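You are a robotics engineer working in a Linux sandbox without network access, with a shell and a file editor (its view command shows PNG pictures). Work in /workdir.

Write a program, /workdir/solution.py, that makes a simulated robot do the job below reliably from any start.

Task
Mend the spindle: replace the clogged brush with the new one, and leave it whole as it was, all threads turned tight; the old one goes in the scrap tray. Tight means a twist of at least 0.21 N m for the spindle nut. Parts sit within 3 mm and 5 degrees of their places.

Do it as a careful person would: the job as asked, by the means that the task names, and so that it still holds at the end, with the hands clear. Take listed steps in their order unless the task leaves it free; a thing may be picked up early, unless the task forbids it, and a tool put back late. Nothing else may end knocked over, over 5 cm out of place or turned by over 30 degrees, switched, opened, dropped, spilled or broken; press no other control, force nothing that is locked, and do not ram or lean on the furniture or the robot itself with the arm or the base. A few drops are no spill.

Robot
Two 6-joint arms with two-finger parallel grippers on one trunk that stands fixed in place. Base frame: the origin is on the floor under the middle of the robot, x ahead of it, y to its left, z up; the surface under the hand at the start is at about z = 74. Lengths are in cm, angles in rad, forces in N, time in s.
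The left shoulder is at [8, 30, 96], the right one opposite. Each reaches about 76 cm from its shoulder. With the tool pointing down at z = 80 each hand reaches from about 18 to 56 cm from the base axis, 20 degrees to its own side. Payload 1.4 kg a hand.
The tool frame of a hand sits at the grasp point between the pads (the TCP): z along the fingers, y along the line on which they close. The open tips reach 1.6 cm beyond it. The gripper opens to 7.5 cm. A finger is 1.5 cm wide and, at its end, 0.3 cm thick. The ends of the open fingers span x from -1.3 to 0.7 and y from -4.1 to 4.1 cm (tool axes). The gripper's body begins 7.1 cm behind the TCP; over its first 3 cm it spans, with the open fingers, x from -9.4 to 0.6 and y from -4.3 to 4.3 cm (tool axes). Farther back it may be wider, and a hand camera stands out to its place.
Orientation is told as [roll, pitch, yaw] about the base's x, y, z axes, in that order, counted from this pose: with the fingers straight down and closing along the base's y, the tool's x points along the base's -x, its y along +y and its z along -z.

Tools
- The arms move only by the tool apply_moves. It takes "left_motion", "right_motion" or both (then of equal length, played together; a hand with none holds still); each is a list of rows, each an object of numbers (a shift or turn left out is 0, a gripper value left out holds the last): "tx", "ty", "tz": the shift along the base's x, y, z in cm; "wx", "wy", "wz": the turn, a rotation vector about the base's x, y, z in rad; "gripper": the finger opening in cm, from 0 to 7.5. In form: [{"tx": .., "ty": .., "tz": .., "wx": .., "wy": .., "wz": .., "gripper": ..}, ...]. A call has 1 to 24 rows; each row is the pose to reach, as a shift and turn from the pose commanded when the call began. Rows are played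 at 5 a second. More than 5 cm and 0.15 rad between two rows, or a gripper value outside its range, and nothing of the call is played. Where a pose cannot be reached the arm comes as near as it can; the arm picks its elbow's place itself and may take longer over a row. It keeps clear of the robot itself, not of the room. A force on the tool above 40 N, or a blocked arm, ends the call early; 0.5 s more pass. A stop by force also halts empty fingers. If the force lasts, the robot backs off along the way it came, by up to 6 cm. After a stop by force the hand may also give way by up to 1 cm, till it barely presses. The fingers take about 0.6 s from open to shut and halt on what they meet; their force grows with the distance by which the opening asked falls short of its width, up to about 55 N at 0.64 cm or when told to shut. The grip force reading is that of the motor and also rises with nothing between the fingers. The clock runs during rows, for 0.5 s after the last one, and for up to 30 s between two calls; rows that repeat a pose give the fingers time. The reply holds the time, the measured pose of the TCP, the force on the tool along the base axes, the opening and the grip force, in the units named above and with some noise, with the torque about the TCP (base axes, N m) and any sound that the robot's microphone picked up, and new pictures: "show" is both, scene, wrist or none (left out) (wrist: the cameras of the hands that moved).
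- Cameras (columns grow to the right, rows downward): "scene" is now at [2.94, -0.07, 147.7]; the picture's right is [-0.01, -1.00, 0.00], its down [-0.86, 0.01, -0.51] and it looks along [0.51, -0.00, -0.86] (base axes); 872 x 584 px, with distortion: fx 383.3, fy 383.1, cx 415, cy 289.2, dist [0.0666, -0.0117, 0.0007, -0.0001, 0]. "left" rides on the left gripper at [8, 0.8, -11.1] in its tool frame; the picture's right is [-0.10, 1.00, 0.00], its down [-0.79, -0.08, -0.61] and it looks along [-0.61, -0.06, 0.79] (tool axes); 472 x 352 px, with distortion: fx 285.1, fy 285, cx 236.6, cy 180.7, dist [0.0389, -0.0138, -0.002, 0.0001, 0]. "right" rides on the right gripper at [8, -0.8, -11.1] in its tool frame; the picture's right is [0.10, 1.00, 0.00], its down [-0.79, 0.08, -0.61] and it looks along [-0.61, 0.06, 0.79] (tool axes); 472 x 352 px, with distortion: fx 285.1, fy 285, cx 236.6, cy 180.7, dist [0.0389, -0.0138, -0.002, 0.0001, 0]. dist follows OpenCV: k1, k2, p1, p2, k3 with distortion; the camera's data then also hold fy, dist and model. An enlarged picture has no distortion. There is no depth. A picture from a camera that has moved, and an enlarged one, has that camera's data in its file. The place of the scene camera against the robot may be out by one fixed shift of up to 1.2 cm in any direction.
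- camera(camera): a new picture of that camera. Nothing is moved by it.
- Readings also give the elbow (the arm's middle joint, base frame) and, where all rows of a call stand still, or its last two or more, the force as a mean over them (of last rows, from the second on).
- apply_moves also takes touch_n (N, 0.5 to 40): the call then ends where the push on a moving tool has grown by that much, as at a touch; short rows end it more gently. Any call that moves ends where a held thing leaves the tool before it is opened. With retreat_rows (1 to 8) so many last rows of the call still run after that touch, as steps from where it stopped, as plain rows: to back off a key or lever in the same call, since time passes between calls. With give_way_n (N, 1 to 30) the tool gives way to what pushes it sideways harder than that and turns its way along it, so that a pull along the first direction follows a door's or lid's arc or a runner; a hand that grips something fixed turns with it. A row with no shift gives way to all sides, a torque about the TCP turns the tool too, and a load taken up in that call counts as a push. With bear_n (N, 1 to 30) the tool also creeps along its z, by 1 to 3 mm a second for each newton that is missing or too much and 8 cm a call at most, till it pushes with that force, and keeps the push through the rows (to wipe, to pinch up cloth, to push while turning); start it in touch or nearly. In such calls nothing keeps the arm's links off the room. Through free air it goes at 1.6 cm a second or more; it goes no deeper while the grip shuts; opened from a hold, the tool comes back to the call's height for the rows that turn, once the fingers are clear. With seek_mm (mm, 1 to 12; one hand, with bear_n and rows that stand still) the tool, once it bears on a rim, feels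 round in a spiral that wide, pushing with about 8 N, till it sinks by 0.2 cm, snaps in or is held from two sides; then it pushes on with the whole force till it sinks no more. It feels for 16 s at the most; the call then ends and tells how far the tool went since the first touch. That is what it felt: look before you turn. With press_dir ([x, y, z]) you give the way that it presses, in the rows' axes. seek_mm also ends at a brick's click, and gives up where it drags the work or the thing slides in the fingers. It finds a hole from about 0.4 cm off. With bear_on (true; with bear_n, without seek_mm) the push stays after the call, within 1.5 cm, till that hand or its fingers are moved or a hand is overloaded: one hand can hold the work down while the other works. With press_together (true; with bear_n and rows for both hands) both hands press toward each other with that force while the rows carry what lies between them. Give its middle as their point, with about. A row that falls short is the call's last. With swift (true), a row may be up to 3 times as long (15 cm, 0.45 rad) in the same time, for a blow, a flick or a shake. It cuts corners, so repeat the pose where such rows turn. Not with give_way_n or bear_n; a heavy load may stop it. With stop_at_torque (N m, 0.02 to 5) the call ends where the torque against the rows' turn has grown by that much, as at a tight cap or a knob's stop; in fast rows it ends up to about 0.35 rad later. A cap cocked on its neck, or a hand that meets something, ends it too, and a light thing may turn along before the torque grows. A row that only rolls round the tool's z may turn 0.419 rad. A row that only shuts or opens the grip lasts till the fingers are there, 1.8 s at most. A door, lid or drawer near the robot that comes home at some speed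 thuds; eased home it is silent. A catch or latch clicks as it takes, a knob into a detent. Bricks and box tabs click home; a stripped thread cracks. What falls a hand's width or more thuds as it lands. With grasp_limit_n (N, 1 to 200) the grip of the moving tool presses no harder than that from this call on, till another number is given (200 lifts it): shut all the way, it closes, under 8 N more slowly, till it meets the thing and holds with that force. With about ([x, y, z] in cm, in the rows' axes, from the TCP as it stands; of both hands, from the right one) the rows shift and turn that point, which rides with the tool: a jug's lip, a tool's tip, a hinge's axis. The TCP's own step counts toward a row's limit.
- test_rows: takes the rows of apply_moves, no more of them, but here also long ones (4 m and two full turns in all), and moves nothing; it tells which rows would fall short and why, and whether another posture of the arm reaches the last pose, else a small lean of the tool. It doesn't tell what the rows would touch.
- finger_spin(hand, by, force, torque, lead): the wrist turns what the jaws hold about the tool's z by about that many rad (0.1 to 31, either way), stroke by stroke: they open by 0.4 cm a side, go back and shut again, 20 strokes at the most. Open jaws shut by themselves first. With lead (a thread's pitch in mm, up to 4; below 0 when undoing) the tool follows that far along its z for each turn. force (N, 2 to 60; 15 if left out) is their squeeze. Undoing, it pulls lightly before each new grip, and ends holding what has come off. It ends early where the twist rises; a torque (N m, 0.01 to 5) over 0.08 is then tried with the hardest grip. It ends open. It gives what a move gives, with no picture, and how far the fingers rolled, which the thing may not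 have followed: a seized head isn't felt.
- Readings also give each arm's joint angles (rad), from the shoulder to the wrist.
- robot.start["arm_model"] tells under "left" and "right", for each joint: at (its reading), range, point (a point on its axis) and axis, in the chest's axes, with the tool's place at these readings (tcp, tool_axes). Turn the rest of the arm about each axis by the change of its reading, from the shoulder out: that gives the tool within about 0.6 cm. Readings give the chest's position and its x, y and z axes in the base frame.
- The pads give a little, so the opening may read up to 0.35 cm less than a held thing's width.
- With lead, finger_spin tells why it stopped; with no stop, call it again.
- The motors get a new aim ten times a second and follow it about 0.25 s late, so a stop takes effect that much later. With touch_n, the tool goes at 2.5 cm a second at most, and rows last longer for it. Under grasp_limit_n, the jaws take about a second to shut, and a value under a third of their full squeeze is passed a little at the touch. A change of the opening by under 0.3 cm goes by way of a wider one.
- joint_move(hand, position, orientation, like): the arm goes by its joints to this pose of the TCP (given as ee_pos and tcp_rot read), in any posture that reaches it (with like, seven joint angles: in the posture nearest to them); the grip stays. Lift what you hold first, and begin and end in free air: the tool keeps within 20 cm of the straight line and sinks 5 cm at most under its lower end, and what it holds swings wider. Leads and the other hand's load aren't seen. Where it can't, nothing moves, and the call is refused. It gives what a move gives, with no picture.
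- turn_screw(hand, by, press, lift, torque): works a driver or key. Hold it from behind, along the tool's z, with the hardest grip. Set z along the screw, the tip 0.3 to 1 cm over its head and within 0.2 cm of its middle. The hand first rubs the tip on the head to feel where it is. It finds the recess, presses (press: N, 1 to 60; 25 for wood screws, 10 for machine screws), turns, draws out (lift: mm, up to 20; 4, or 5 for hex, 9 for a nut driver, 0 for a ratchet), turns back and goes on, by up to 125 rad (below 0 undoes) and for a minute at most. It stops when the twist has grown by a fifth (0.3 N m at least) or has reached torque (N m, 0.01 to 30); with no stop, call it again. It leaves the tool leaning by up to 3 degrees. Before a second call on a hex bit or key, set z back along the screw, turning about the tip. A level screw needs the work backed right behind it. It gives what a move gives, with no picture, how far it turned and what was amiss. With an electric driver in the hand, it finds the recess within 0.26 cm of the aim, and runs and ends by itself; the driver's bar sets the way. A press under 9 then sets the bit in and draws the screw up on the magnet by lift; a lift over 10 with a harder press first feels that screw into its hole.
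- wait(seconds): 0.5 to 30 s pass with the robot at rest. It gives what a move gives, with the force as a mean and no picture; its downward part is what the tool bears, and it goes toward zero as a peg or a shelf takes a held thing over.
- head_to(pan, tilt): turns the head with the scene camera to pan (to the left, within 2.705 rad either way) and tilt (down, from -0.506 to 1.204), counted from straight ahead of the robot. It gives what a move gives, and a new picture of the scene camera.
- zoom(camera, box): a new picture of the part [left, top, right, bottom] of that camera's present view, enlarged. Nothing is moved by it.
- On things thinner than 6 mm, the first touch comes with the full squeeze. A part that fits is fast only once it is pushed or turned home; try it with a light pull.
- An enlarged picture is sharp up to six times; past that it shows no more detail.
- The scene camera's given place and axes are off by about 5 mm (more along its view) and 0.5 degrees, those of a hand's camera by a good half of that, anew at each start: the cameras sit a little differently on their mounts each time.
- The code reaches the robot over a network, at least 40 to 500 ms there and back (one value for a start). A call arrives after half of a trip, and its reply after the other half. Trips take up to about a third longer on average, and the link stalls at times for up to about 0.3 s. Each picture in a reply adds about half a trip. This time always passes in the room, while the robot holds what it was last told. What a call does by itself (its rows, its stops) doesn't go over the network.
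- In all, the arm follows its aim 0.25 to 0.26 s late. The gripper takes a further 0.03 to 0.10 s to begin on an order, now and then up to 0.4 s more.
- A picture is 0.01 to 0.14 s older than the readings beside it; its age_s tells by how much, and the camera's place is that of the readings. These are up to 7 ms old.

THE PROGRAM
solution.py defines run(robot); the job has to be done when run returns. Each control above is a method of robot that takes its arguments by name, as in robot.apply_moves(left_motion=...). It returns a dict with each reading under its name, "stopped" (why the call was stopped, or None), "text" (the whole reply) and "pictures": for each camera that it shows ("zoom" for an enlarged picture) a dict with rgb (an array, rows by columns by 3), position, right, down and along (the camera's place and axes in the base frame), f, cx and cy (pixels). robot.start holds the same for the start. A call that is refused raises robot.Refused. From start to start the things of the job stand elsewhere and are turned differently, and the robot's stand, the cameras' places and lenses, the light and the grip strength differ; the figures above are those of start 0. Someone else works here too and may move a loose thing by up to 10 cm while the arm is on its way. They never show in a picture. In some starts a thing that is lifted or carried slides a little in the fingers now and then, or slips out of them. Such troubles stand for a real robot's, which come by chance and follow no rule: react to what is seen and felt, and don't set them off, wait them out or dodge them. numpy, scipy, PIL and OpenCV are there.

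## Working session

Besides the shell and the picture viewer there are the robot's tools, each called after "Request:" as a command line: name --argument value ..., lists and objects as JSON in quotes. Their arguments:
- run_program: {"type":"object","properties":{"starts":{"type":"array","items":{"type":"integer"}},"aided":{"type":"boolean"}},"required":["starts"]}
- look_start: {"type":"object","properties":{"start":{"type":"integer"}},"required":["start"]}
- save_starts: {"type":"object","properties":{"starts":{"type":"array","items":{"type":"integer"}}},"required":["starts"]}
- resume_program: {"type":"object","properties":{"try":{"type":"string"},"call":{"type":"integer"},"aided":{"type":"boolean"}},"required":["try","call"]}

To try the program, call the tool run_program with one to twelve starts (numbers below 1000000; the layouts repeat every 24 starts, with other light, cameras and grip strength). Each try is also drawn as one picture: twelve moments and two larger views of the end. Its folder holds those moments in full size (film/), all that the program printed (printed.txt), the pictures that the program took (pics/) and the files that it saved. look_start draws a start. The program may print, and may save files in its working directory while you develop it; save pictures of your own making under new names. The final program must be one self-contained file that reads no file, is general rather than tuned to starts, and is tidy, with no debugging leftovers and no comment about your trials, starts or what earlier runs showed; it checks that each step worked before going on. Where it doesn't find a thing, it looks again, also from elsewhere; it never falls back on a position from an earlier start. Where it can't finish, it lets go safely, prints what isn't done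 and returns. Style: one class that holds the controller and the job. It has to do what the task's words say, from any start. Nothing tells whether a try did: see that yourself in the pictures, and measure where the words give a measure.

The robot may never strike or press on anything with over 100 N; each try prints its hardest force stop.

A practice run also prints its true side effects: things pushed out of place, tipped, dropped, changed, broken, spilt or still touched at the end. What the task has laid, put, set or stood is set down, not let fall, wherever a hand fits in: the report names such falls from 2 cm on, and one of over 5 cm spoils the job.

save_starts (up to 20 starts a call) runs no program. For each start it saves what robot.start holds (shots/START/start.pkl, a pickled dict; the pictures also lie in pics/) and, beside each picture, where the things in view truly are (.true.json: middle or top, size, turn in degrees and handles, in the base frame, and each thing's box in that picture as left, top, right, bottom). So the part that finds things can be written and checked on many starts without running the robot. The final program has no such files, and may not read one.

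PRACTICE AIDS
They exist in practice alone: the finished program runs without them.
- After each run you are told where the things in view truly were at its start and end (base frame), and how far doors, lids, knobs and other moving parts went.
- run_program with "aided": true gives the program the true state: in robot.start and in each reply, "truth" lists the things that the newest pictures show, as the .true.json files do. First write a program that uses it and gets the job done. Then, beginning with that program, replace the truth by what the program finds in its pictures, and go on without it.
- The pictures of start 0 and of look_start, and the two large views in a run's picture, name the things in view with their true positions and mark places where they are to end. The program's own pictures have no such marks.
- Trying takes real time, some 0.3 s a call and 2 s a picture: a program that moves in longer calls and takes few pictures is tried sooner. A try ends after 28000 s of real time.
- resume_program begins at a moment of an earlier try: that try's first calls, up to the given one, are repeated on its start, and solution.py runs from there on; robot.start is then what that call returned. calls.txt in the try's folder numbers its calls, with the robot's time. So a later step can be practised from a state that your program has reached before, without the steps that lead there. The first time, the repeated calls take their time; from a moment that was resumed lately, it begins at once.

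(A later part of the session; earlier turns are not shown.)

```bash
cd /workdir && ls && wc -l src/* dev/*.py && cat dev/mk.sh dev/full.py dev/wrap.py
```

```text
dev
pics
runs
shots
solution.py
src
start0
view
    87 src/a_geometry.py
    34 src/b_shapes.py
   188 src/c_vision.py
   154 src/d_arm.py
    71 src/e_survey.py
   193 src/f_control.py
   149 src/g_seeing.py
   334 src/h_steps.py
    69 dev/base.py
    10 dev/e1.py
    37 dev/e2.py
    17 dev/e3.py
    71 dev/e4.py
    44 dev/e5.py
   109 dev/fit0.py
     6 dev/fits.py
     1 dev/full.py
    35 dev/hyper.py
    49 dev/kin.py
    15 dev/lay.py
     4 dev/pics.py
    18 dev/t1.py
    22 dev/t10.py
    25 dev/t2.py
    37 dev/t3.py
     4 dev/t4.py
    11 dev/t5.py
    18 dev/t6.py
    20 dev/t7.py
    22 dev/t8.py
     8 dev/t9.py
    49 dev/util.py
    19 dev/vt.py
    75 dev/wrap.py
  2005 total
#!/bin/bash
# usage: mk.sh experiment.py  (dev build)
cd /workdir; cat src/[a-y]_*.py dev/wrap.py "$1" > solution.py; python -m pyflakes solution.py 2>/dev/null | head -20; python -c "import ast;ast.parse(open('solution.py').read())"
def run(robot): dev_run(robot, lambda r: SpindleJob(r).work())


# ======================= DEV ONLY =======================
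import pickle, time, traceback, sys, os
np.set_printoptions(precision=2, suppress=True, linewidth=200)
LOG = []; FITS = []
_DEV = open('dev.txt', 'w'); _print = print
def dprint(*a, **k): _print(*a, file=_DEV, flush=True)
def print(*a, **k): _print(*a); dprint('PRINT', *a)
class Spy:
    def __init__(s, robot):
        s._r = robot; s.start = robot.start; s.Refused = robot.Refused; s.n = 0; s.last = dict(robot.start)
    def __getattr__(s, name):
        def call(**kw):
            r = getattr(s._r, name)(**kw); s.n += 1; s.last.update(r)
            e = {k: v for k, v in s.last.items() if k not in ('pictures', 'arm_model')}
            e['call'] = name; e['kw'] = kw; e['n'] = s.n
            e['pics'] = {c: dict(p) for c, p in (r.get('pictures') or {}).items()}
            LOG.append(e)
            if name != 'zoom':
                x = [l for l in r['text'].split('\n') if l and not l.startswith(('left_', 'right_', 'chest', 'head', 'time', 'truth', 'left joints', 'right joints'))]
                if x or r['stopped']: dprint('   #%d t=%s STOPPED=%s TEXT %s' % (s.n, r.get('time_s'), r['stopped'], x))
            return r
        return call
_fit = fit
def fit(view, edges, frame, prior, pivot):
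    r = _fit(view, edges, frame, prior, pivot)
    f = sys._getframe(1)
    if f.f_code.co_name == 'fit_shape': body = f.f_locals['body']; f = f.f_back
    else: body = None
    while f.f_code.co_name.startswith('<'): f = f.f_back
    who = f.f_code.co_name
    px, n, _ = edge_geometry(view, edges, r.pose, r.pose[:3, 3])
    w = nearest_edges(view, px, n, 1.0)[1] if len(px) else []
    FITS.append(dict(who=who, n=len(LOG), px=px, w=w, covered=np.packbits(view.covered), pose=view.pose, f=view.f, centre=view.centre,
                     pic=[i for i, e in enumerate(LOG) for p in e['pics'].values() if p['rgb'] is view.rgb or (p['rgb'].shape == view.rgb.shape and p['f'] == view.f and np.array_equal(p['rgb'], view.rgb))][-1],
                     frame=frame, prior=prior, pivot=pivot, body=body and vars(body), res=vars(r), tool=getattr(view, 'tool', None), reading=getattr(view, 'reading', None)))
    dprint('   fit%d #%d %s sup %.2f n %d d %s deg %s sd %s %s' % (len(FITS) - 1, len(LOG), who, r.support, len(px), r.twist[:3], r.twist[3:] / DEG, np.sqrt(np.diag(r.cov))[:3], np.sqrt(np.diag(r.cov))[3:] / DEG))
    return r
def truth(name):
    t = LOG[-1].get('truth') if LOG else None
    t = t['things'] if isinstance(t, dict) else t
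    for x in t or ():
        if x['name'] == name: return x
def show(job, arm, tag=''):
    L = job.readings; h = arm.name; T = job.tool(arm)
    dprint('  #%d' % len(LOG), tag, 't', L['time_s'], 'tip', carry(T, FINGERTIP) - job.spindle[:3, 3], 'rot', L[h + '_tcp_rot'], 'F', L[h + '_contact_force'], 'T', L[h + '_wrist_torque'], 'w', L[h + '_grip_width'], L[h + '_grip_force'])
def dev_run(robot, body):
    t = time.time(); c = time.process_time()
    try: body(Spy(robot))
    except Exception as e: traceback.print_exc(file=_DEV); print('CRASH', repr(e), traceback.format_tb(e.__traceback__)[-1][-200:])
    finally:
        print('DEV real %.0f s cpu %.0f s calls %d' % (time.time() - t, time.process_time() - c, len(LOG)))
        for e in LOG:
            for p in e['pics'].values(): p['rgb'] = cv2.imencode('.png', p['rgb'])[1]
        pickle.dump(dict(log=LOG, fits=FITS, start={k: v for k, v in robot.start.items() if k != 'pictures'}), open('log.pkl', 'wb'))

def _trace(name, after=False):
    f = getattr(SpindleJob, name)
    def g(self, *a, **k):
        d = [getattr(x, 'name', x if isinstance(x, (str, int, float)) else '.') for x in a]
        if not after: dprint('#%d t=%s %s %s' % (len(LOG), self.readings['time_s'], name, d))
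        r = f(self, *a, **k)
        if after:
            arm = a[0]; extra = ''
            if arm.held is not None and arm.grip is not None:
                H = self.tool(arm) @ arm.grip; extra = ' held %s lean %s' % (H[:3, 3] - self.spindle[:3, 3], H[:2, 2] / DEG)
                t = truth(arm.held.name)
                if t: extra += ' true %s %s' % (t['centre'], t['tilt'])
            show(self, arm, '%s %s -> %s%s' % (name, d[1:], r if isinstance(r, (float, str)) else '', extra)) if self.spindle is not None else None
        return r
    setattr(SpindleJob, name, g)
for _n in 'survey take_off bring unscrew screw_down slide_on set_down leave_on_shaft take recover'.split():
    if hasattr(SpindleJob, _n): _trace(_n)
for _n in 'glide nudge swing shut_hand inspect_grip height_over_seat'.split(): _trace(_n, True)
```

```bash
cd /workdir && cat src/a_*.py src/b_*.py src/c_*.py
```

```text
"""Replace the clogged brush of the deflashing spindle.

The head camera finds the things on the mat.  The hand camera then fits edge models of the
spindle and its parts; these fits correct the arm's readings and tell how a part lies in the
fingers.  Lengths are in cm, angles in rad, poses are 4 x 4 matrices in the base frame.
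"""
from types import SimpleNamespace

import cv2
import numpy as np
from scipy.linalg import block_diag
from scipy.spatial.transform import Rotation

TABLE = 74.0
UP = np.array([0.0, 0.0, 1.0])
FINGERS_DOWN = np.diag([-1.0, 1.0, -1.0])
DEG = np.pi / 180


# ---------------------------------------------------------------------------- geometry

def rotation(vector):
    return Rotation.from_rotvec(np.array(vector, float)).as_matrix()


def rotation_vector(matrix):
    return Rotation.from_matrix(matrix).as_rotvec()


def about(axis, angle):
    """Rotation matrices about a base axis (0, 1, 2) for one angle or an array of them."""
    angle = np.asarray(angle, float)
    i, j = (axis + 1) % 3, (axis + 2) % 3
    matrix = np.zeros(angle.shape + (3, 3))
    matrix[..., axis, axis] = 1
    matrix[..., i, i] = matrix[..., j, j] = np.cos(angle)
    matrix[..., j, i] = np.sin(angle)
    matrix[..., i, j] = -np.sin(angle)
    return matrix


def pose(position, matrix=np.eye(3)):
    result = np.zeros(np.shape(matrix)[:-2] + (4, 4))
    result[..., :3, :3], result[..., :3, 3], result[..., 3, 3] = matrix, position, 1
    return result


def inverse(frame):
    return np.linalg.inv(frame)


def carry(frame, points):
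    """Points given in a frame, told in the frame's parent."""
    return np.asarray(points, float) @ frame[:3, :3].T + frame[:3, 3]


def shifted(frame, shift):
    result = frame.copy()
    result[..., :3, 3] += shift
    return result


def twisted(frame, twist, pivot=None):
    """Frames shifted by twist[:3] and turned by twist[3:] about the pivot, or their own origin."""
    turn, origin = rotation(twist[..., 3:]), frame[..., :3, 3]
    if pivot is not None:
        origin = pivot + turn @ (origin - pivot)
    return pose(origin + twist[..., :3], turn @ frame[..., :3, :3])


def twist_between(start, end):
    return np.r_[end[:3, 3] - start[:3, 3], rotation_vector(end[:3, :3] @ start[:3, :3].T)]


def spread(shift, turn):
    """Covariance of a twist from its standard deviations along and about the three axes."""
    return np.diag(np.r_[np.ones(3) * shift, np.ones(3) * turn] ** 2)


def wrap(angle):
    return (angle + np.pi) % (2 * np.pi) - np.pi


def lean(frame):
    """Angle of a frame's z axis from the vertical."""
    return float(np.arccos(min(1.0, abs(frame[2, 2]))))


# ---------------------------------------------------------------------------- shapes
# A shape stands on z = 0 around its z axis.  solids (z0, z1, r0, r1) hide what lies behind
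# them; rings (z, r, x, y), the outlines of walls (z0, z1, r) and plate edges are tracked.

def shape(solids=(), rings=(), walls=(), plate=None):
    rings = [tuple(ring) + (0.0, 0.0)[len(ring) - 2:] for ring in rings]
    return SimpleNamespace(solids=list(solids), rings=rings, walls=list(walls), plate=plate)


def stacked(base, parts):
    """The base shape with the given parts on their seats."""
    whole = shape(base.solids, base.rings, base.walls, base.plate)
    for part in parts:
        up = part.seat
        whole.solids += [(a + up, b + up, r0, r1) for a, b, r0, r1 in part.shape.solids]
        whole.rings += [(z + up, r, x, y) for z, r, x, y in part.shape.rings]
        whole.walls += [(a + up, b + up, r) for a, b, r in part.shape.walls]
    return whole


SHAFT_TIP = 15.97
BOLTS = [(x, y) for x in (-4.0, 4.0) for y in (-5.0, 5.0)]
SPINDLE = shape(
    solids=[(0, 6.16, 4.0, 4.0), (6.16, 6.76, 4.0, 3.6), (6.76, 7.3, 3.6, 1.4), (7.3, 8.4, 1.4, 1.4),
            (8.4, 9.2, 2.0, 2.0), (9.2, 13.9, 0.6, 0.6), (13.9, SHAFT_TIP, 0.38, 0.36)],
    rings=[(6.16, 4.0), (8.39, 1.995), (9.16, 1.995), (SHAFT_TIP, 0.29)]
    + [(1.53, r, x, y) for x, y in BOLTS for r in (0.59, 0.22)],
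    walls=[(1.5, 6.1, 4.0), (9.4, 13.7, 0.595), (14.3, 15.7, 0.37)],
    plate=(5.11, 6.19, 0.2, 1.04))
NUT_SHAPE = shape([(0, 1.6, 1.38, 1.36)], [(1.6, 1.35), (1.6, 0.5), (0.05, 1.38)], [(0.2, 1.4, 1.39)])
FLANGE_SHAPE = shape([(0, 1.1, 2.1, 2.08)], [(1.07, 2.08), (1.1, 0.72), (0.05, 2.1)], [(0.2, 0.9, 2.1)])
BRUSH_SHAPE = shape([(0.3, 3.6, 2.65, 2.65), (0, 4.0, 1.4, 1.38)], [(3.97, 1.38), (4.0, 0.72)])
TRAY_SHAPE = shape(plate=(6.5, 6.0, 0.1, 3.2))


def outline(body, eye):
    """Points and tangents of a shape's edges as they can be seen from the eye."""
    pieces = []

    def line(start, end):
        start, end = np.array(start, float), np.array(end, float)
        length = np.linalg.norm(end - start)
        count = int(min(16, 2 + 3 * length))
        share = (np.arange(count)[:, None] + 0.5) / count
        pieces.append((start + share * (end - start), np.tile((end - start) / length, (count, 1))))

    for z, radius, x, y in body.rings:
        count = int(np.clip(32 * radius, 10, 64))
        angle = np.arange(count) * 2 * np.pi / count
        cos, sin = np.cos(angle), np.sin(angle)
        pieces.append((np.c_[x + radius * cos, y + radius * sin, 0 * cos + z], np.c_[-sin, cos, 0 * cos]))
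    for low, high, radius in body.walls:
        half = np.arccos(min(1.0, radius / np.hypot(eye[0], eye[1])))
        for angle in np.arctan2(eye[1], eye[0]) + np.array([-half, half]):
            x, y = radius * np.cos(angle), radius * np.sin(angle)
            line((x, y, low), (x, y, high))
    if body.plate:
        x, y, low, high = body.plate
        for side in (-1, 1):
            z = low if side * eye[0] > x else high
            line((side * x, 0.5 - y, z), (side * x, y - 0.5, z))
            z = low if side * eye[1] > y else high
            line((0.5 - x, side * y, z), (x - 0.5, side * y, z))
    points, tangents = (np.vstack(column) for column in zip(*pieces))
    rays = eye - points
    rays /= np.linalg.norm(rays, axis=1)[:, None]
    probes = points[:, None] + rays[:, None] * np.r_[0.02, 0.1:1:0.1, 1:12:0.25][:, None]
    radial, z = np.hypot(probes[..., 0], probes[..., 1]), probes[..., 2]
    hidden = np.zeros(len(points), bool)
    for low, high, r0, r1 in body.solids:
        limit = r0 + (r1 - r0) * (z - low) / (high - low) - 0.03
        hidden |= ((z > low) & (z < high) & (radial < limit)).any(1)
    return points[~hidden], tangents[~hidden]


# ---------------------------------------------------------------------------- pictures

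def make_view(picture, frame):
    """An undistorted picture with its camera's pose; pixels marked in `covered` are ignored."""
    rgb = np.asarray(picture["rgb"], np.uint8)
    tone = cv2.GaussianBlur(16 * np.sqrt(rgb.astype(np.float32)), (0, 0), 0.8)
    grain = float(np.median(np.linalg.norm(tone[:, 1:] - tone[:, :-1], axis=2)))
    return SimpleNamespace(rgb=rgb, tone=tone, faint=max(5.0, 3 * grain), pose=frame, f=picture["f"],
                           centre=np.array([picture["cx"], picture["cy"]]),
                           covered=np.zeros(rgb.shape[:2], np.uint8))


def camera_pose(picture):
    left, _, right = np.linalg.svd(np.array([picture["right"], picture["down"], picture["along"]]).T)
    return pose(picture["position"], left @ right)


def project(view, points):
    local = (np.asarray(points, float) - view.pose[:3, 3]) @ view.pose[:3, :3]
    return view.centre + view.f * local[..., :2] / np.maximum(local[..., 2:], 0.5)


def sample(image, pixels):
    pixels = np.asarray(pixels, np.float32)
    return cv2.remap(image, pixels[..., 0], pixels[..., 1], cv2.INTER_LINEAR)


def in_sight(view, pixels):
    height, width = view.covered.shape
    inside = ((pixels > 3) & (pixels < [width - 4, height - 4])).all(-1)
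    index = np.where(inside[..., None], pixels, 0).astype(int)
    return inside & (view.covered[index[..., 1], index[..., 0]] == 0)


def cover(view, points):
    """Ignore the part of a view that the hull of these points takes up."""
    hull = cv2.convexHull(np.clip(project(view, points), -5000, 5000).astype(np.int32))
    cv2.fillConvexPoly(view.covered, hull, 1)


def cylinder(frame, radius, low, high):
    """Points around both ends of a cylinder on a frame's z axis."""
    rim = about(2, np.arange(16) * np.pi / 8) @ [radius, 0, 0]
    return carry(frame, np.vstack([rim + [0, 0, low], rim + [0, 0, high]]))


def without(view, *hulls):
    """A copy of a view in which these hulls of points are ignored too."""
    view = SimpleNamespace(**{**vars(view), "covered": view.covered.copy()})
    for points in hulls:
        cover(view, points)
    return view


def edge_geometry(view, edges, frame, pivot):
    """Pixels and normals of the visible model edges, and how a twist of the model moves them."""
    points, tangents = edges(carry(inverse(frame), view.pose[:3, 3]))
    points, tangents = carry(frame, points), tangents @ frame[:3, :3].T
    pixels = project(view, points)
    along = project(view, points + 0.01 * tangents) - pixels
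    normals = along[:, ::-1] * [1, -1] / (np.linalg.norm(along, axis=1)[:, None] + 1e-9)
    motions = [np.tile(axis, (len(points), 1)) for axis in np.eye(3)]
    motions += [np.cross(axis, points - pivot) for axis in np.eye(3)]
    slopes = np.stack([(project(view, points + 1e-3 * m) - pixels) / 1e-3 for m in motions], axis=2)
    keep = in_sight(view, pixels)
    return pixels[keep], normals[keep], slopes[keep]


def nearest_edges(view, pixels, normals, width):
    """Offset along each normal to the likeliest edge in the picture, and its weight (0 to 1)."""
    steps = np.arange(-int(3 * width) - 3, int(3 * width) + 3.1, 0.5)
    across = pixels[:, None] + normals[:, None] * steps[:, None]
    sideways = (normals[:, ::-1] * [1, -1])[:, None]
    profile = sum(sample(view.tone, across + k * sideways) for k in (-1.5, 0, 1.5)) / 3
    slope = np.linalg.norm(profile[:, 2:] - profile[:, :-2], axis=2)
    before, here, after = slope[:, :-2], slope[:, 1:-1], slope[:, 2:]
    peak = (here >= before) & (here > after)
    offset = steps[2:-2] + peak * 0.25 * (before - after) / np.minimum(before - 2 * here + after, -1e-6)
    weight = peak * here ** 2 / (here ** 2 + view.faint ** 2) * np.exp(-0.5 * (offset / width) ** 2)
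    best = np.arange(len(pixels)), weight.argmax(1)
    return offset[best], weight[best]


def edge_maps(view):
    """For eight directions: how clearly an edge runs across that direction at each pixel."""
    smooth = cv2.GaussianBlur(view.tone, (0, 0), 0.8)
    dx, dy = (cv2.Sobel(smooth, -1, a, 1 - a) / 8 for a in (1, 0))
    xx, yy, xy = (dx * dx).sum(2), (dy * dy).sum(2), (dx * dy).sum(2)
    scale = (view.covered == 0) / (xx + yy + view.faint ** 2)
    cos, sin = (cv2.GaussianBlur((m * scale).astype(np.float32), (0, 0), 1.5) for m in (xx - yy, 2 * xy))
    return np.stack([cos * np.cos(k * np.pi / 4) + sin * np.sin(k * np.pi / 4) for k in range(8)])


def first_guesses(view, edges, frame, doubt, pivot):
    """Twists within the doubt (a covariance) that lay the model's edges roughly on the picture's."""
    pixels, normals, slopes = edge_geometry(view, edges, frame, pivot)
    if len(pixels) < 12:
        return []
    common = slopes.mean(0)
    twists = np.random.default_rng(0).normal(size=(80, 6)) @ np.linalg.cholesky(doubt).T
    twists[0] = 0
    warps = np.einsum("nij,kj->kni", slopes - common, twists)
    count = int(np.clip(6 * (warps ** 2).sum(2).mean(), 8, 80))
    reach = int(np.clip(3 * np.sqrt(np.linalg.eigvalsh(common @ doubt @ common.T)[-1]), 4, 110))
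    pad = reach + 60
    maps = np.pad(edge_maps(view), ((0, 0), (pad, pad), (pad, pad)))
    bins = np.round(np.arctan2(normals[:, 1], normals[:, 0]) * 8 / np.pi).astype(int) % 8
    found = []
    for twist, warp in zip(twists[:count], warps):
        corners = np.round(pixels + np.clip(warp, -55, 55)).astype(int) + pad - reach
        score = sum(maps[b, v:v + 2 * reach + 1, u:u + 2 * reach + 1] for b, (u, v) in zip(bins, corners))
        v, u = np.unravel_index(score.argmax(), score.shape)
        shift = np.linalg.pinv(common[:, :3]) @ (np.array([u, v]) - reach - common @ twist)
        found.append((score.max(), twist + np.r_[shift, 0, 0, 0]))
    return [twist for _, twist in sorted(found, key=lambda item: -item[0])[:3]]


def fit(view, edges, frame, prior, pivot):
    """Fit a model to a view.  edges(eye) gives its visible edges, frame its expected pose and
    prior the covariance of that pose as a twist about the pivot.  The result's support is the
    share of the model's edges that the picture confirms."""
    firmness = np.linalg.inv(prior)
    best = SimpleNamespace(pose=frame, twist=np.zeros(6), cov=prior, support=0.0, merit=-np.inf)
    for narrowing in (1.0, 0.25, 0.06):
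        start = best
        for guess in first_guesses(view, edges, start.pose, narrowing * prior, pivot + start.twist[:3]):
            twist = start.twist + guess
            for width in (2.5, 2.0, 1.5, 1.2, 1.0, 1.0, 1.0):
                pixels, normals, slopes = edge_geometry(view, edges, twisted(frame, twist, pivot),
                                                        pivot + twist[:3])
                if len(pixels) < 12:
                    break
                offset, weight = nearest_edges(view, pixels, normals, width)
                rows = np.einsum("ni,nij->nj", normals, slopes)
                cov = np.linalg.inv(rows.T @ (rows * weight[:, None]) + firmness)
                twist = twist + cov @ (rows.T @ (weight * offset) - firmness @ twist)
            else:
                merit = weight.mean() - 0.002 * twist @ firmness @ twist
                if merit > best.merit:
                    best = SimpleNamespace(pose=twisted(frame, twist, pivot), twist=twist, cov=cov,
                                           support=float(weight.mean()), merit=merit)
    return best


def fit_shape(view, body, frame, prior, pivot):
    return fit(view, lambda eye: outline(body, eye), frame, prior, pivot)
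```

```bash
cd /workdir && cat src/d_*.py src/e_*.py
```

```text
# ---------------------------------------------------------------------------- arm and hand

UPPER_ARM, FOREARM, WRIST_LINK, SHOULDER_OUT = 26.4, 25.2, 7.4, 2.0
WRIST_POINT = np.array([-4.42, 0.0, -16.62])
FINGERTIP = np.array([-0.05, 0.0, 1.6])
WIDE_OPEN = 7.5


def posture(base, tools):
    """The arm's posture for tool poses: joint angles, points on the joints' axes, those axes,
    and the slack (rad) to the nearest joint limit, which is below 0 out of reach."""
    turn = tools[..., :3, :3]
    wrist = turn @ WRIST_POINT + tools[..., :3, 3]
    swing = np.arctan2(wrist[..., 1] - base[1], wrist[..., 0] - base[0])
    plane = about(2, swing)
    rest = np.swapaxes(plane, -1, -2) @ turn @ FINGERS_DOWN
    tilt = -np.arctan2(rest[..., 0, 2], rest[..., 2, 2])
    side = -np.arcsin(np.clip(rest[..., 1, 2], -1, 1))
    roll = np.arctan2(rest[..., 1, 0], rest[..., 1, 1])
    link = plane @ about(1, -tilt)
    shoulder = base + SHOULDER_OUT * plane[..., 0]
    knuckle = wrist + WRIST_LINK * link[..., 2]
    out, up = ((knuckle - shoulder) * plane[..., 0]).sum(-1), knuckle[..., 2] - base[2]
    span = np.hypot(out, up)
    bend = np.arccos(np.clip((span ** 2 - UPPER_ARM ** 2 - FOREARM ** 2) / (2 * UPPER_ARM * FOREARM), -1, 1))
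    lift = np.arctan2(out, up) - np.arctan2(FOREARM * np.sin(bend), UPPER_ARM + FOREARM * np.cos(bend))
    flex = 2.9 - tilt - lift - bend
    elbow = shoulder + UPPER_ARM * (plane @ about(1, lift))[..., 2]
    slack = np.min([bend - 0.3, 2.6 - bend, 1.47 - abs(flex), 1.4 - abs(side), 1.98 - abs(roll),
                    1.4 - abs(lift), (out - 12) / 20], axis=0)
    return SimpleNamespace(
        angles=np.stack([swing, lift, bend, flex, side, roll], -1), slack=slack,
        points=np.stack([base + 0 * wrist, shoulder, elbow, knuckle, wrist, wrist], -2),
        axes=np.stack([plane[..., 2]] + 3 * [plane[..., 1]] + [link[..., 0], turn[..., 2]], -2))


def finger_edges(opening):
    """Points and tangents (tool frame) of the fingers' outline as the hand camera sees it."""
    strokes = [((-2.73, 0, -1.5), (-0.64, 0, 1.3), 12), ((-0.25, 0, 1.44), (0.35, 0, 1.44), 4),
               ((0.6, 0.35, 1.3), (0.6, 0.62, -0.2), 8), ((0.6, 0.7, -0.9), (0.6, 1.56, -3.0), 12),
               ((0.5, 0.03, 1.67), (0.5, 0.11, 1.67), 2)]
    points, tangents = [], []
    for side in (-1, 1):
        for start, end, count in strokes:
            start, end = (np.array([start, end]) + [0, opening / 2, 0]) * [1, side, 1]
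            points.append(start + (np.arange(count)[:, None] + 0.5) / count * (end - start))
            tangents.append(np.tile((end - start) / np.linalg.norm(end - start), (count, 1)))
    return np.vstack(points), np.vstack(tangents)


def hand_blocks(opening):
    """Corners (tool frame) of convex blocks that hold the fingers and the gripper's body."""
    levels = [(1.75, -0.5, 0.4), (-0.9, -2.5, 0.85), (-5.2, -5.9, 2.9), (-7.0, -7.2, 2.9)]
    sections = [[(x, opening / 2 + y, z) for x in (back, 0.7) for y in (-0.1, thick)]
                for z, back, thick in levels]
    blocks = [np.array(a + b) * [1, side, 1] for side in (-1, 1) for a, b in zip(sections, sections[1:])]
    return blocks + [np.array([(x, y, z) for x in (-9.4, 0.9) for y in (-6, 6) for z in (-6.8, -8.0)])]


def hand_balls(opening):
    """Balls (x, y, z, radius in the tool frame) that fill out the hand with its camera."""
    finger = [(x, opening / 2 + y, z, radius) for xs, y, z, radius in (
        ((-0.3, 0.35), 0.15, 1.35, 0.3), ((-1.2, 0.2), 0.3, 0.0, 0.4), ((-2.3, -1.0, 0.1), 0.5, -1.5, 0.55),
        ((-3.3, -1.7, -0.2), 0.8, -3.2, 0.9), ((-4.6, -2.6, -0.7), 1.2, -5.3, 1.4)) for x in xs]
    body = [(x, y, -8.6, 1.7) for x in (-7.9, -5.5, -3.2, -0.9) for y in (-4.5, -1.5, 1.5, 4.5)]
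    rest = [(-4.4, 0, -13.5, 5.0), (-4.4, 0, -19.0, 5.0), (8, 0, -11.4, 2.4), (4, 0, -12.5, 1.8)]
    return np.vstack([finger, np.array(finger) * [1, -1, 1, 1], body, rest])


def hand_over(point, heading, tilt):
    """Tool poses with the fingertips at a point, headed that way and tilted ahead from the vertical."""
    turn = about(2, heading) @ about(1, -tilt) @ FINGERS_DOWN
    return pose(point - turn @ FINGERTIP, turn)


def straight(start, end, shares):
    """Poses at these shares of the straight way between two poses."""
    return twisted(start, np.outer(shares, twist_between(start, end)))


def eased(length):
    """Shares of a way that is so many rows long at full speed, starting and ending gently."""
    count = 1
    while True:
        steps = np.minimum(1, np.minimum(np.arange(1, count + 1), np.arange(count, 0, -1)) / 2.5)
        if steps.sum() >= length:
            return np.cumsum(steps) / steps.sum()
        count += 1


# The true tool pose differs from its reading by a twist, taken as a Gaussian process.  Its sources
# are offsets of the six joints, a shift of the base, and a shift and turn of the hand; each has a
# lasting share and one that changes with the posture.
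LASTING = np.r_[[0.7 * DEG] * 3, [2.8 * DEG] * 3, [1.0] * 3, [0.1] * 3, [0.3 * DEG] * 3] ** 2
BY_POSTURE = np.r_[[0.05 * DEG] * 6, [0.1] * 3, [0.0] * 3, [0.15 * DEG] * 3] ** 2


def error_sources(arm, readings):
    """For tool readings: how each source of error twists the tool, and the joint angles."""
    joints = posture(arm.base, readings)
    effect = np.zeros(readings.shape[:-2] + (6, 15))
    lever = readings[..., None, :3, 3] - joints.points
    effect[..., :3, :6] = np.swapaxes(np.cross(joints.axes, lever), -1, -2)
    effect[..., 3:, :6] = np.swapaxes(joints.axes, -1, -2)
    effect[..., :3, 6:9] = np.eye(3)
    effect[..., :3, 9:12] = effect[..., 3:, 12:] = readings[..., :3, :3]
    return SimpleNamespace(effect=effect, angles=joints.angles)


def error_covariance(here, known):
    """Covariance (... x 6 x 6n) of the error at some readings with that at n others."""
    apart = ((here.angles[..., None, :] - known.angles) ** 2).sum(-1)
    variance = LASTING + BY_POSTURE * np.exp(-apart / 2)[..., None]
    sources = (variance[..., None, :] * known.effect).reshape(apart.shape[:-1] + (-1, 15))
    return here.effect @ np.swapaxes(sources, -1, -2)


def expected_error(arm, readings):
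    if not arm.sightings:
        return np.zeros(readings.shape[:-2] + (6,))
    return error_covariance(error_sources(arm, readings), arm.known) @ arm.weights


def error_doubt(arm, reading):
    """Covariance of the error that is left at one reading."""
    here = error_sources(arm, reading)
    doubt = here.effect * (LASTING + BY_POSTURE) @ here.effect.T
    if arm.sightings:
        link = error_covariance(here, arm.known)
        doubt = doubt - link @ arm.gain @ link.T
    return (doubt + doubt.T) / 2


def add_sighting(arm, reading, firmness, evidence):
    """Take in a measured error twist, given as its information matrix and vector."""
    arm.sightings.append((reading, firmness, evidence))
    readings, matrices, vectors = zip(*arm.sightings)
    arm.known, firm = error_sources(arm, np.array(readings)), block_diag(*matrices)
    joint = error_covariance(arm.known, arm.known).reshape(firm.shape)
    solved = np.linalg.inv(np.eye(len(firm)) + firm @ joint)
    arm.gain, arm.weights = solved @ firm, solved @ np.concatenate(vectors)


def true_pose(arm, readings):
    return twisted(readings, expected_error(arm, readings))


def reading_for(arm, tools):
    readings = tools
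    for _ in range(3):
        readings = twisted(tools, -expected_error(arm, readings))
    return readings


# ---------------------------------------------------------------------------- the table from above

CELL = 0.25
STAND_EDGE, STAND_TOP = 16.5, 88.5
LEAFLET_LEAN = 26 * DEG
MAP_Y, MAP_X = np.meshgrid(np.arange(-48, 48, CELL), np.arange(18, 72, CELL))


def table_map(view):
    """A view laid flat on the table, as masks of the colours that matter (judged against the mat)."""
    pixels = project(view, np.dstack([MAP_X, MAP_Y, 0 * MAP_X + TABLE]))
    seen = in_sight(view, pixels)
    tone = np.log(cv2.GaussianBlur(sample(view.rgb, pixels), (0, 0), 0.8) + 8.0)
    middle = seen & (abs(MAP_X - 36) < 14) & (abs(MAP_Y) < 26)
    mat = np.median(tone[middle], axis=0)
    tone -= np.median(tone[middle & (np.ptp(tone - mat, axis=2) < 0.12)], axis=0)
    red, blue, bright = tone[..., 0] - tone[..., 1], tone[..., 2] - tone[..., 1], tone[..., 1]
    masks = dict(
        mat=(abs(red) < 0.05) & (abs(blue) < 0.08) & (abs(bright) < 0.4),
        white=(abs(red - 0.08) < 0.1) & (abs(blue + 0.08) < 0.15) & (bright > 0.25),
        green=(red > -0.1) & (red < 0.045) & (blue < -0.15) & (blue > -0.6),
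        yellow=(red > 0.12) & (red < 0.6) & (blue < -0.6),
        red=(red > 0.4) & (blue > -0.6),
        blue=(red < -0.2) & (blue > 0.18))
    return SimpleNamespace(eye=view.pose[:3, 3], tone=tone, seen=seen,
                           **{name: mask & seen for name, mask in masks.items()})


def patches(mask, least):
    """The cells (x, y) of each patch of a mask that is at least so many square cm, largest first."""
    closed = cv2.morphologyEx(mask.astype(np.uint8), cv2.MORPH_CLOSE, np.ones((5, 5)))
    count, labels, stats, _ = cv2.connectedComponentsWithStats(cv2.morphologyEx(closed, cv2.MORPH_OPEN, np.ones((3, 3))))
    order = sorted(range(1, count), key=lambda k: -stats[k, 4])
    return [np.c_[MAP_X[labels == k], MAP_Y[labels == k]] for k in order if stats[k, 4] * CELL ** 2 >= least]


def footing(flat, spot, height):
    """Where a thing stands whose point at this height shows at that spot of the map."""
    eye = flat.eye
    return np.r_[eye[:2] + (spot - eye[:2]) * (1 - height / (eye[2] - TABLE)), TABLE]


def find_leaflet(flat):
    """The leaflet's lower edge as a frame (x pointing behind it) and the half width it may take up."""
    edge = np.roll(flat.mat, 3, 0) & ~np.roll(flat.white, 1, 0) & flat.white & (MAP_X > 36)
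    cells = np.c_[MAP_X[edge], MAP_Y[edge]]
    best = np.zeros((0, 2)), 0.0
    for yaw in np.arange(-30, 30.1, 1) * DEG:
        local = cells @ about(2, yaw)[:2, :2]
        for depth in np.unique(np.round(local[:, 0] * 2) / 2):
            near = local[abs(local[:, 0] - depth) < 0.4]
            if len(near) > len(best[0]):
                best = near, yaw
    line, yaw = best
    if len(line) * CELL < 12:
        return None
    low, high = np.percentile(line[:, 1], [3, 97])
    middle = about(2, yaw) @ [line[:, 0].mean(), (low + high) / 2, TABLE]
    return SimpleNamespace(pose=pose(middle, about(2, yaw)), half=max(21.0, 42.0 - (high - low) / 2))


def behind(leaflet, eye):
    """Mask of the map's cells that the leaflet, with its drawings of the parts, may cover."""
    if leaflet is None:
        return np.zeros(MAP_X.shape, bool)
    local = carry(inverse(leaflet.pose), np.dstack([MAP_X, MAP_Y, 0 * MAP_X + TABLE]))
    eye = carry(inverse(leaflet.pose), eye)
    crossing = local[..., 1] + (eye[1] - local[..., 1]) * local[..., 0] / np.maximum(local[..., 0] - eye[0], 1)
    return (local[..., 0] > -0.3) & (abs(crossing) < leaflet.half + 2)
```

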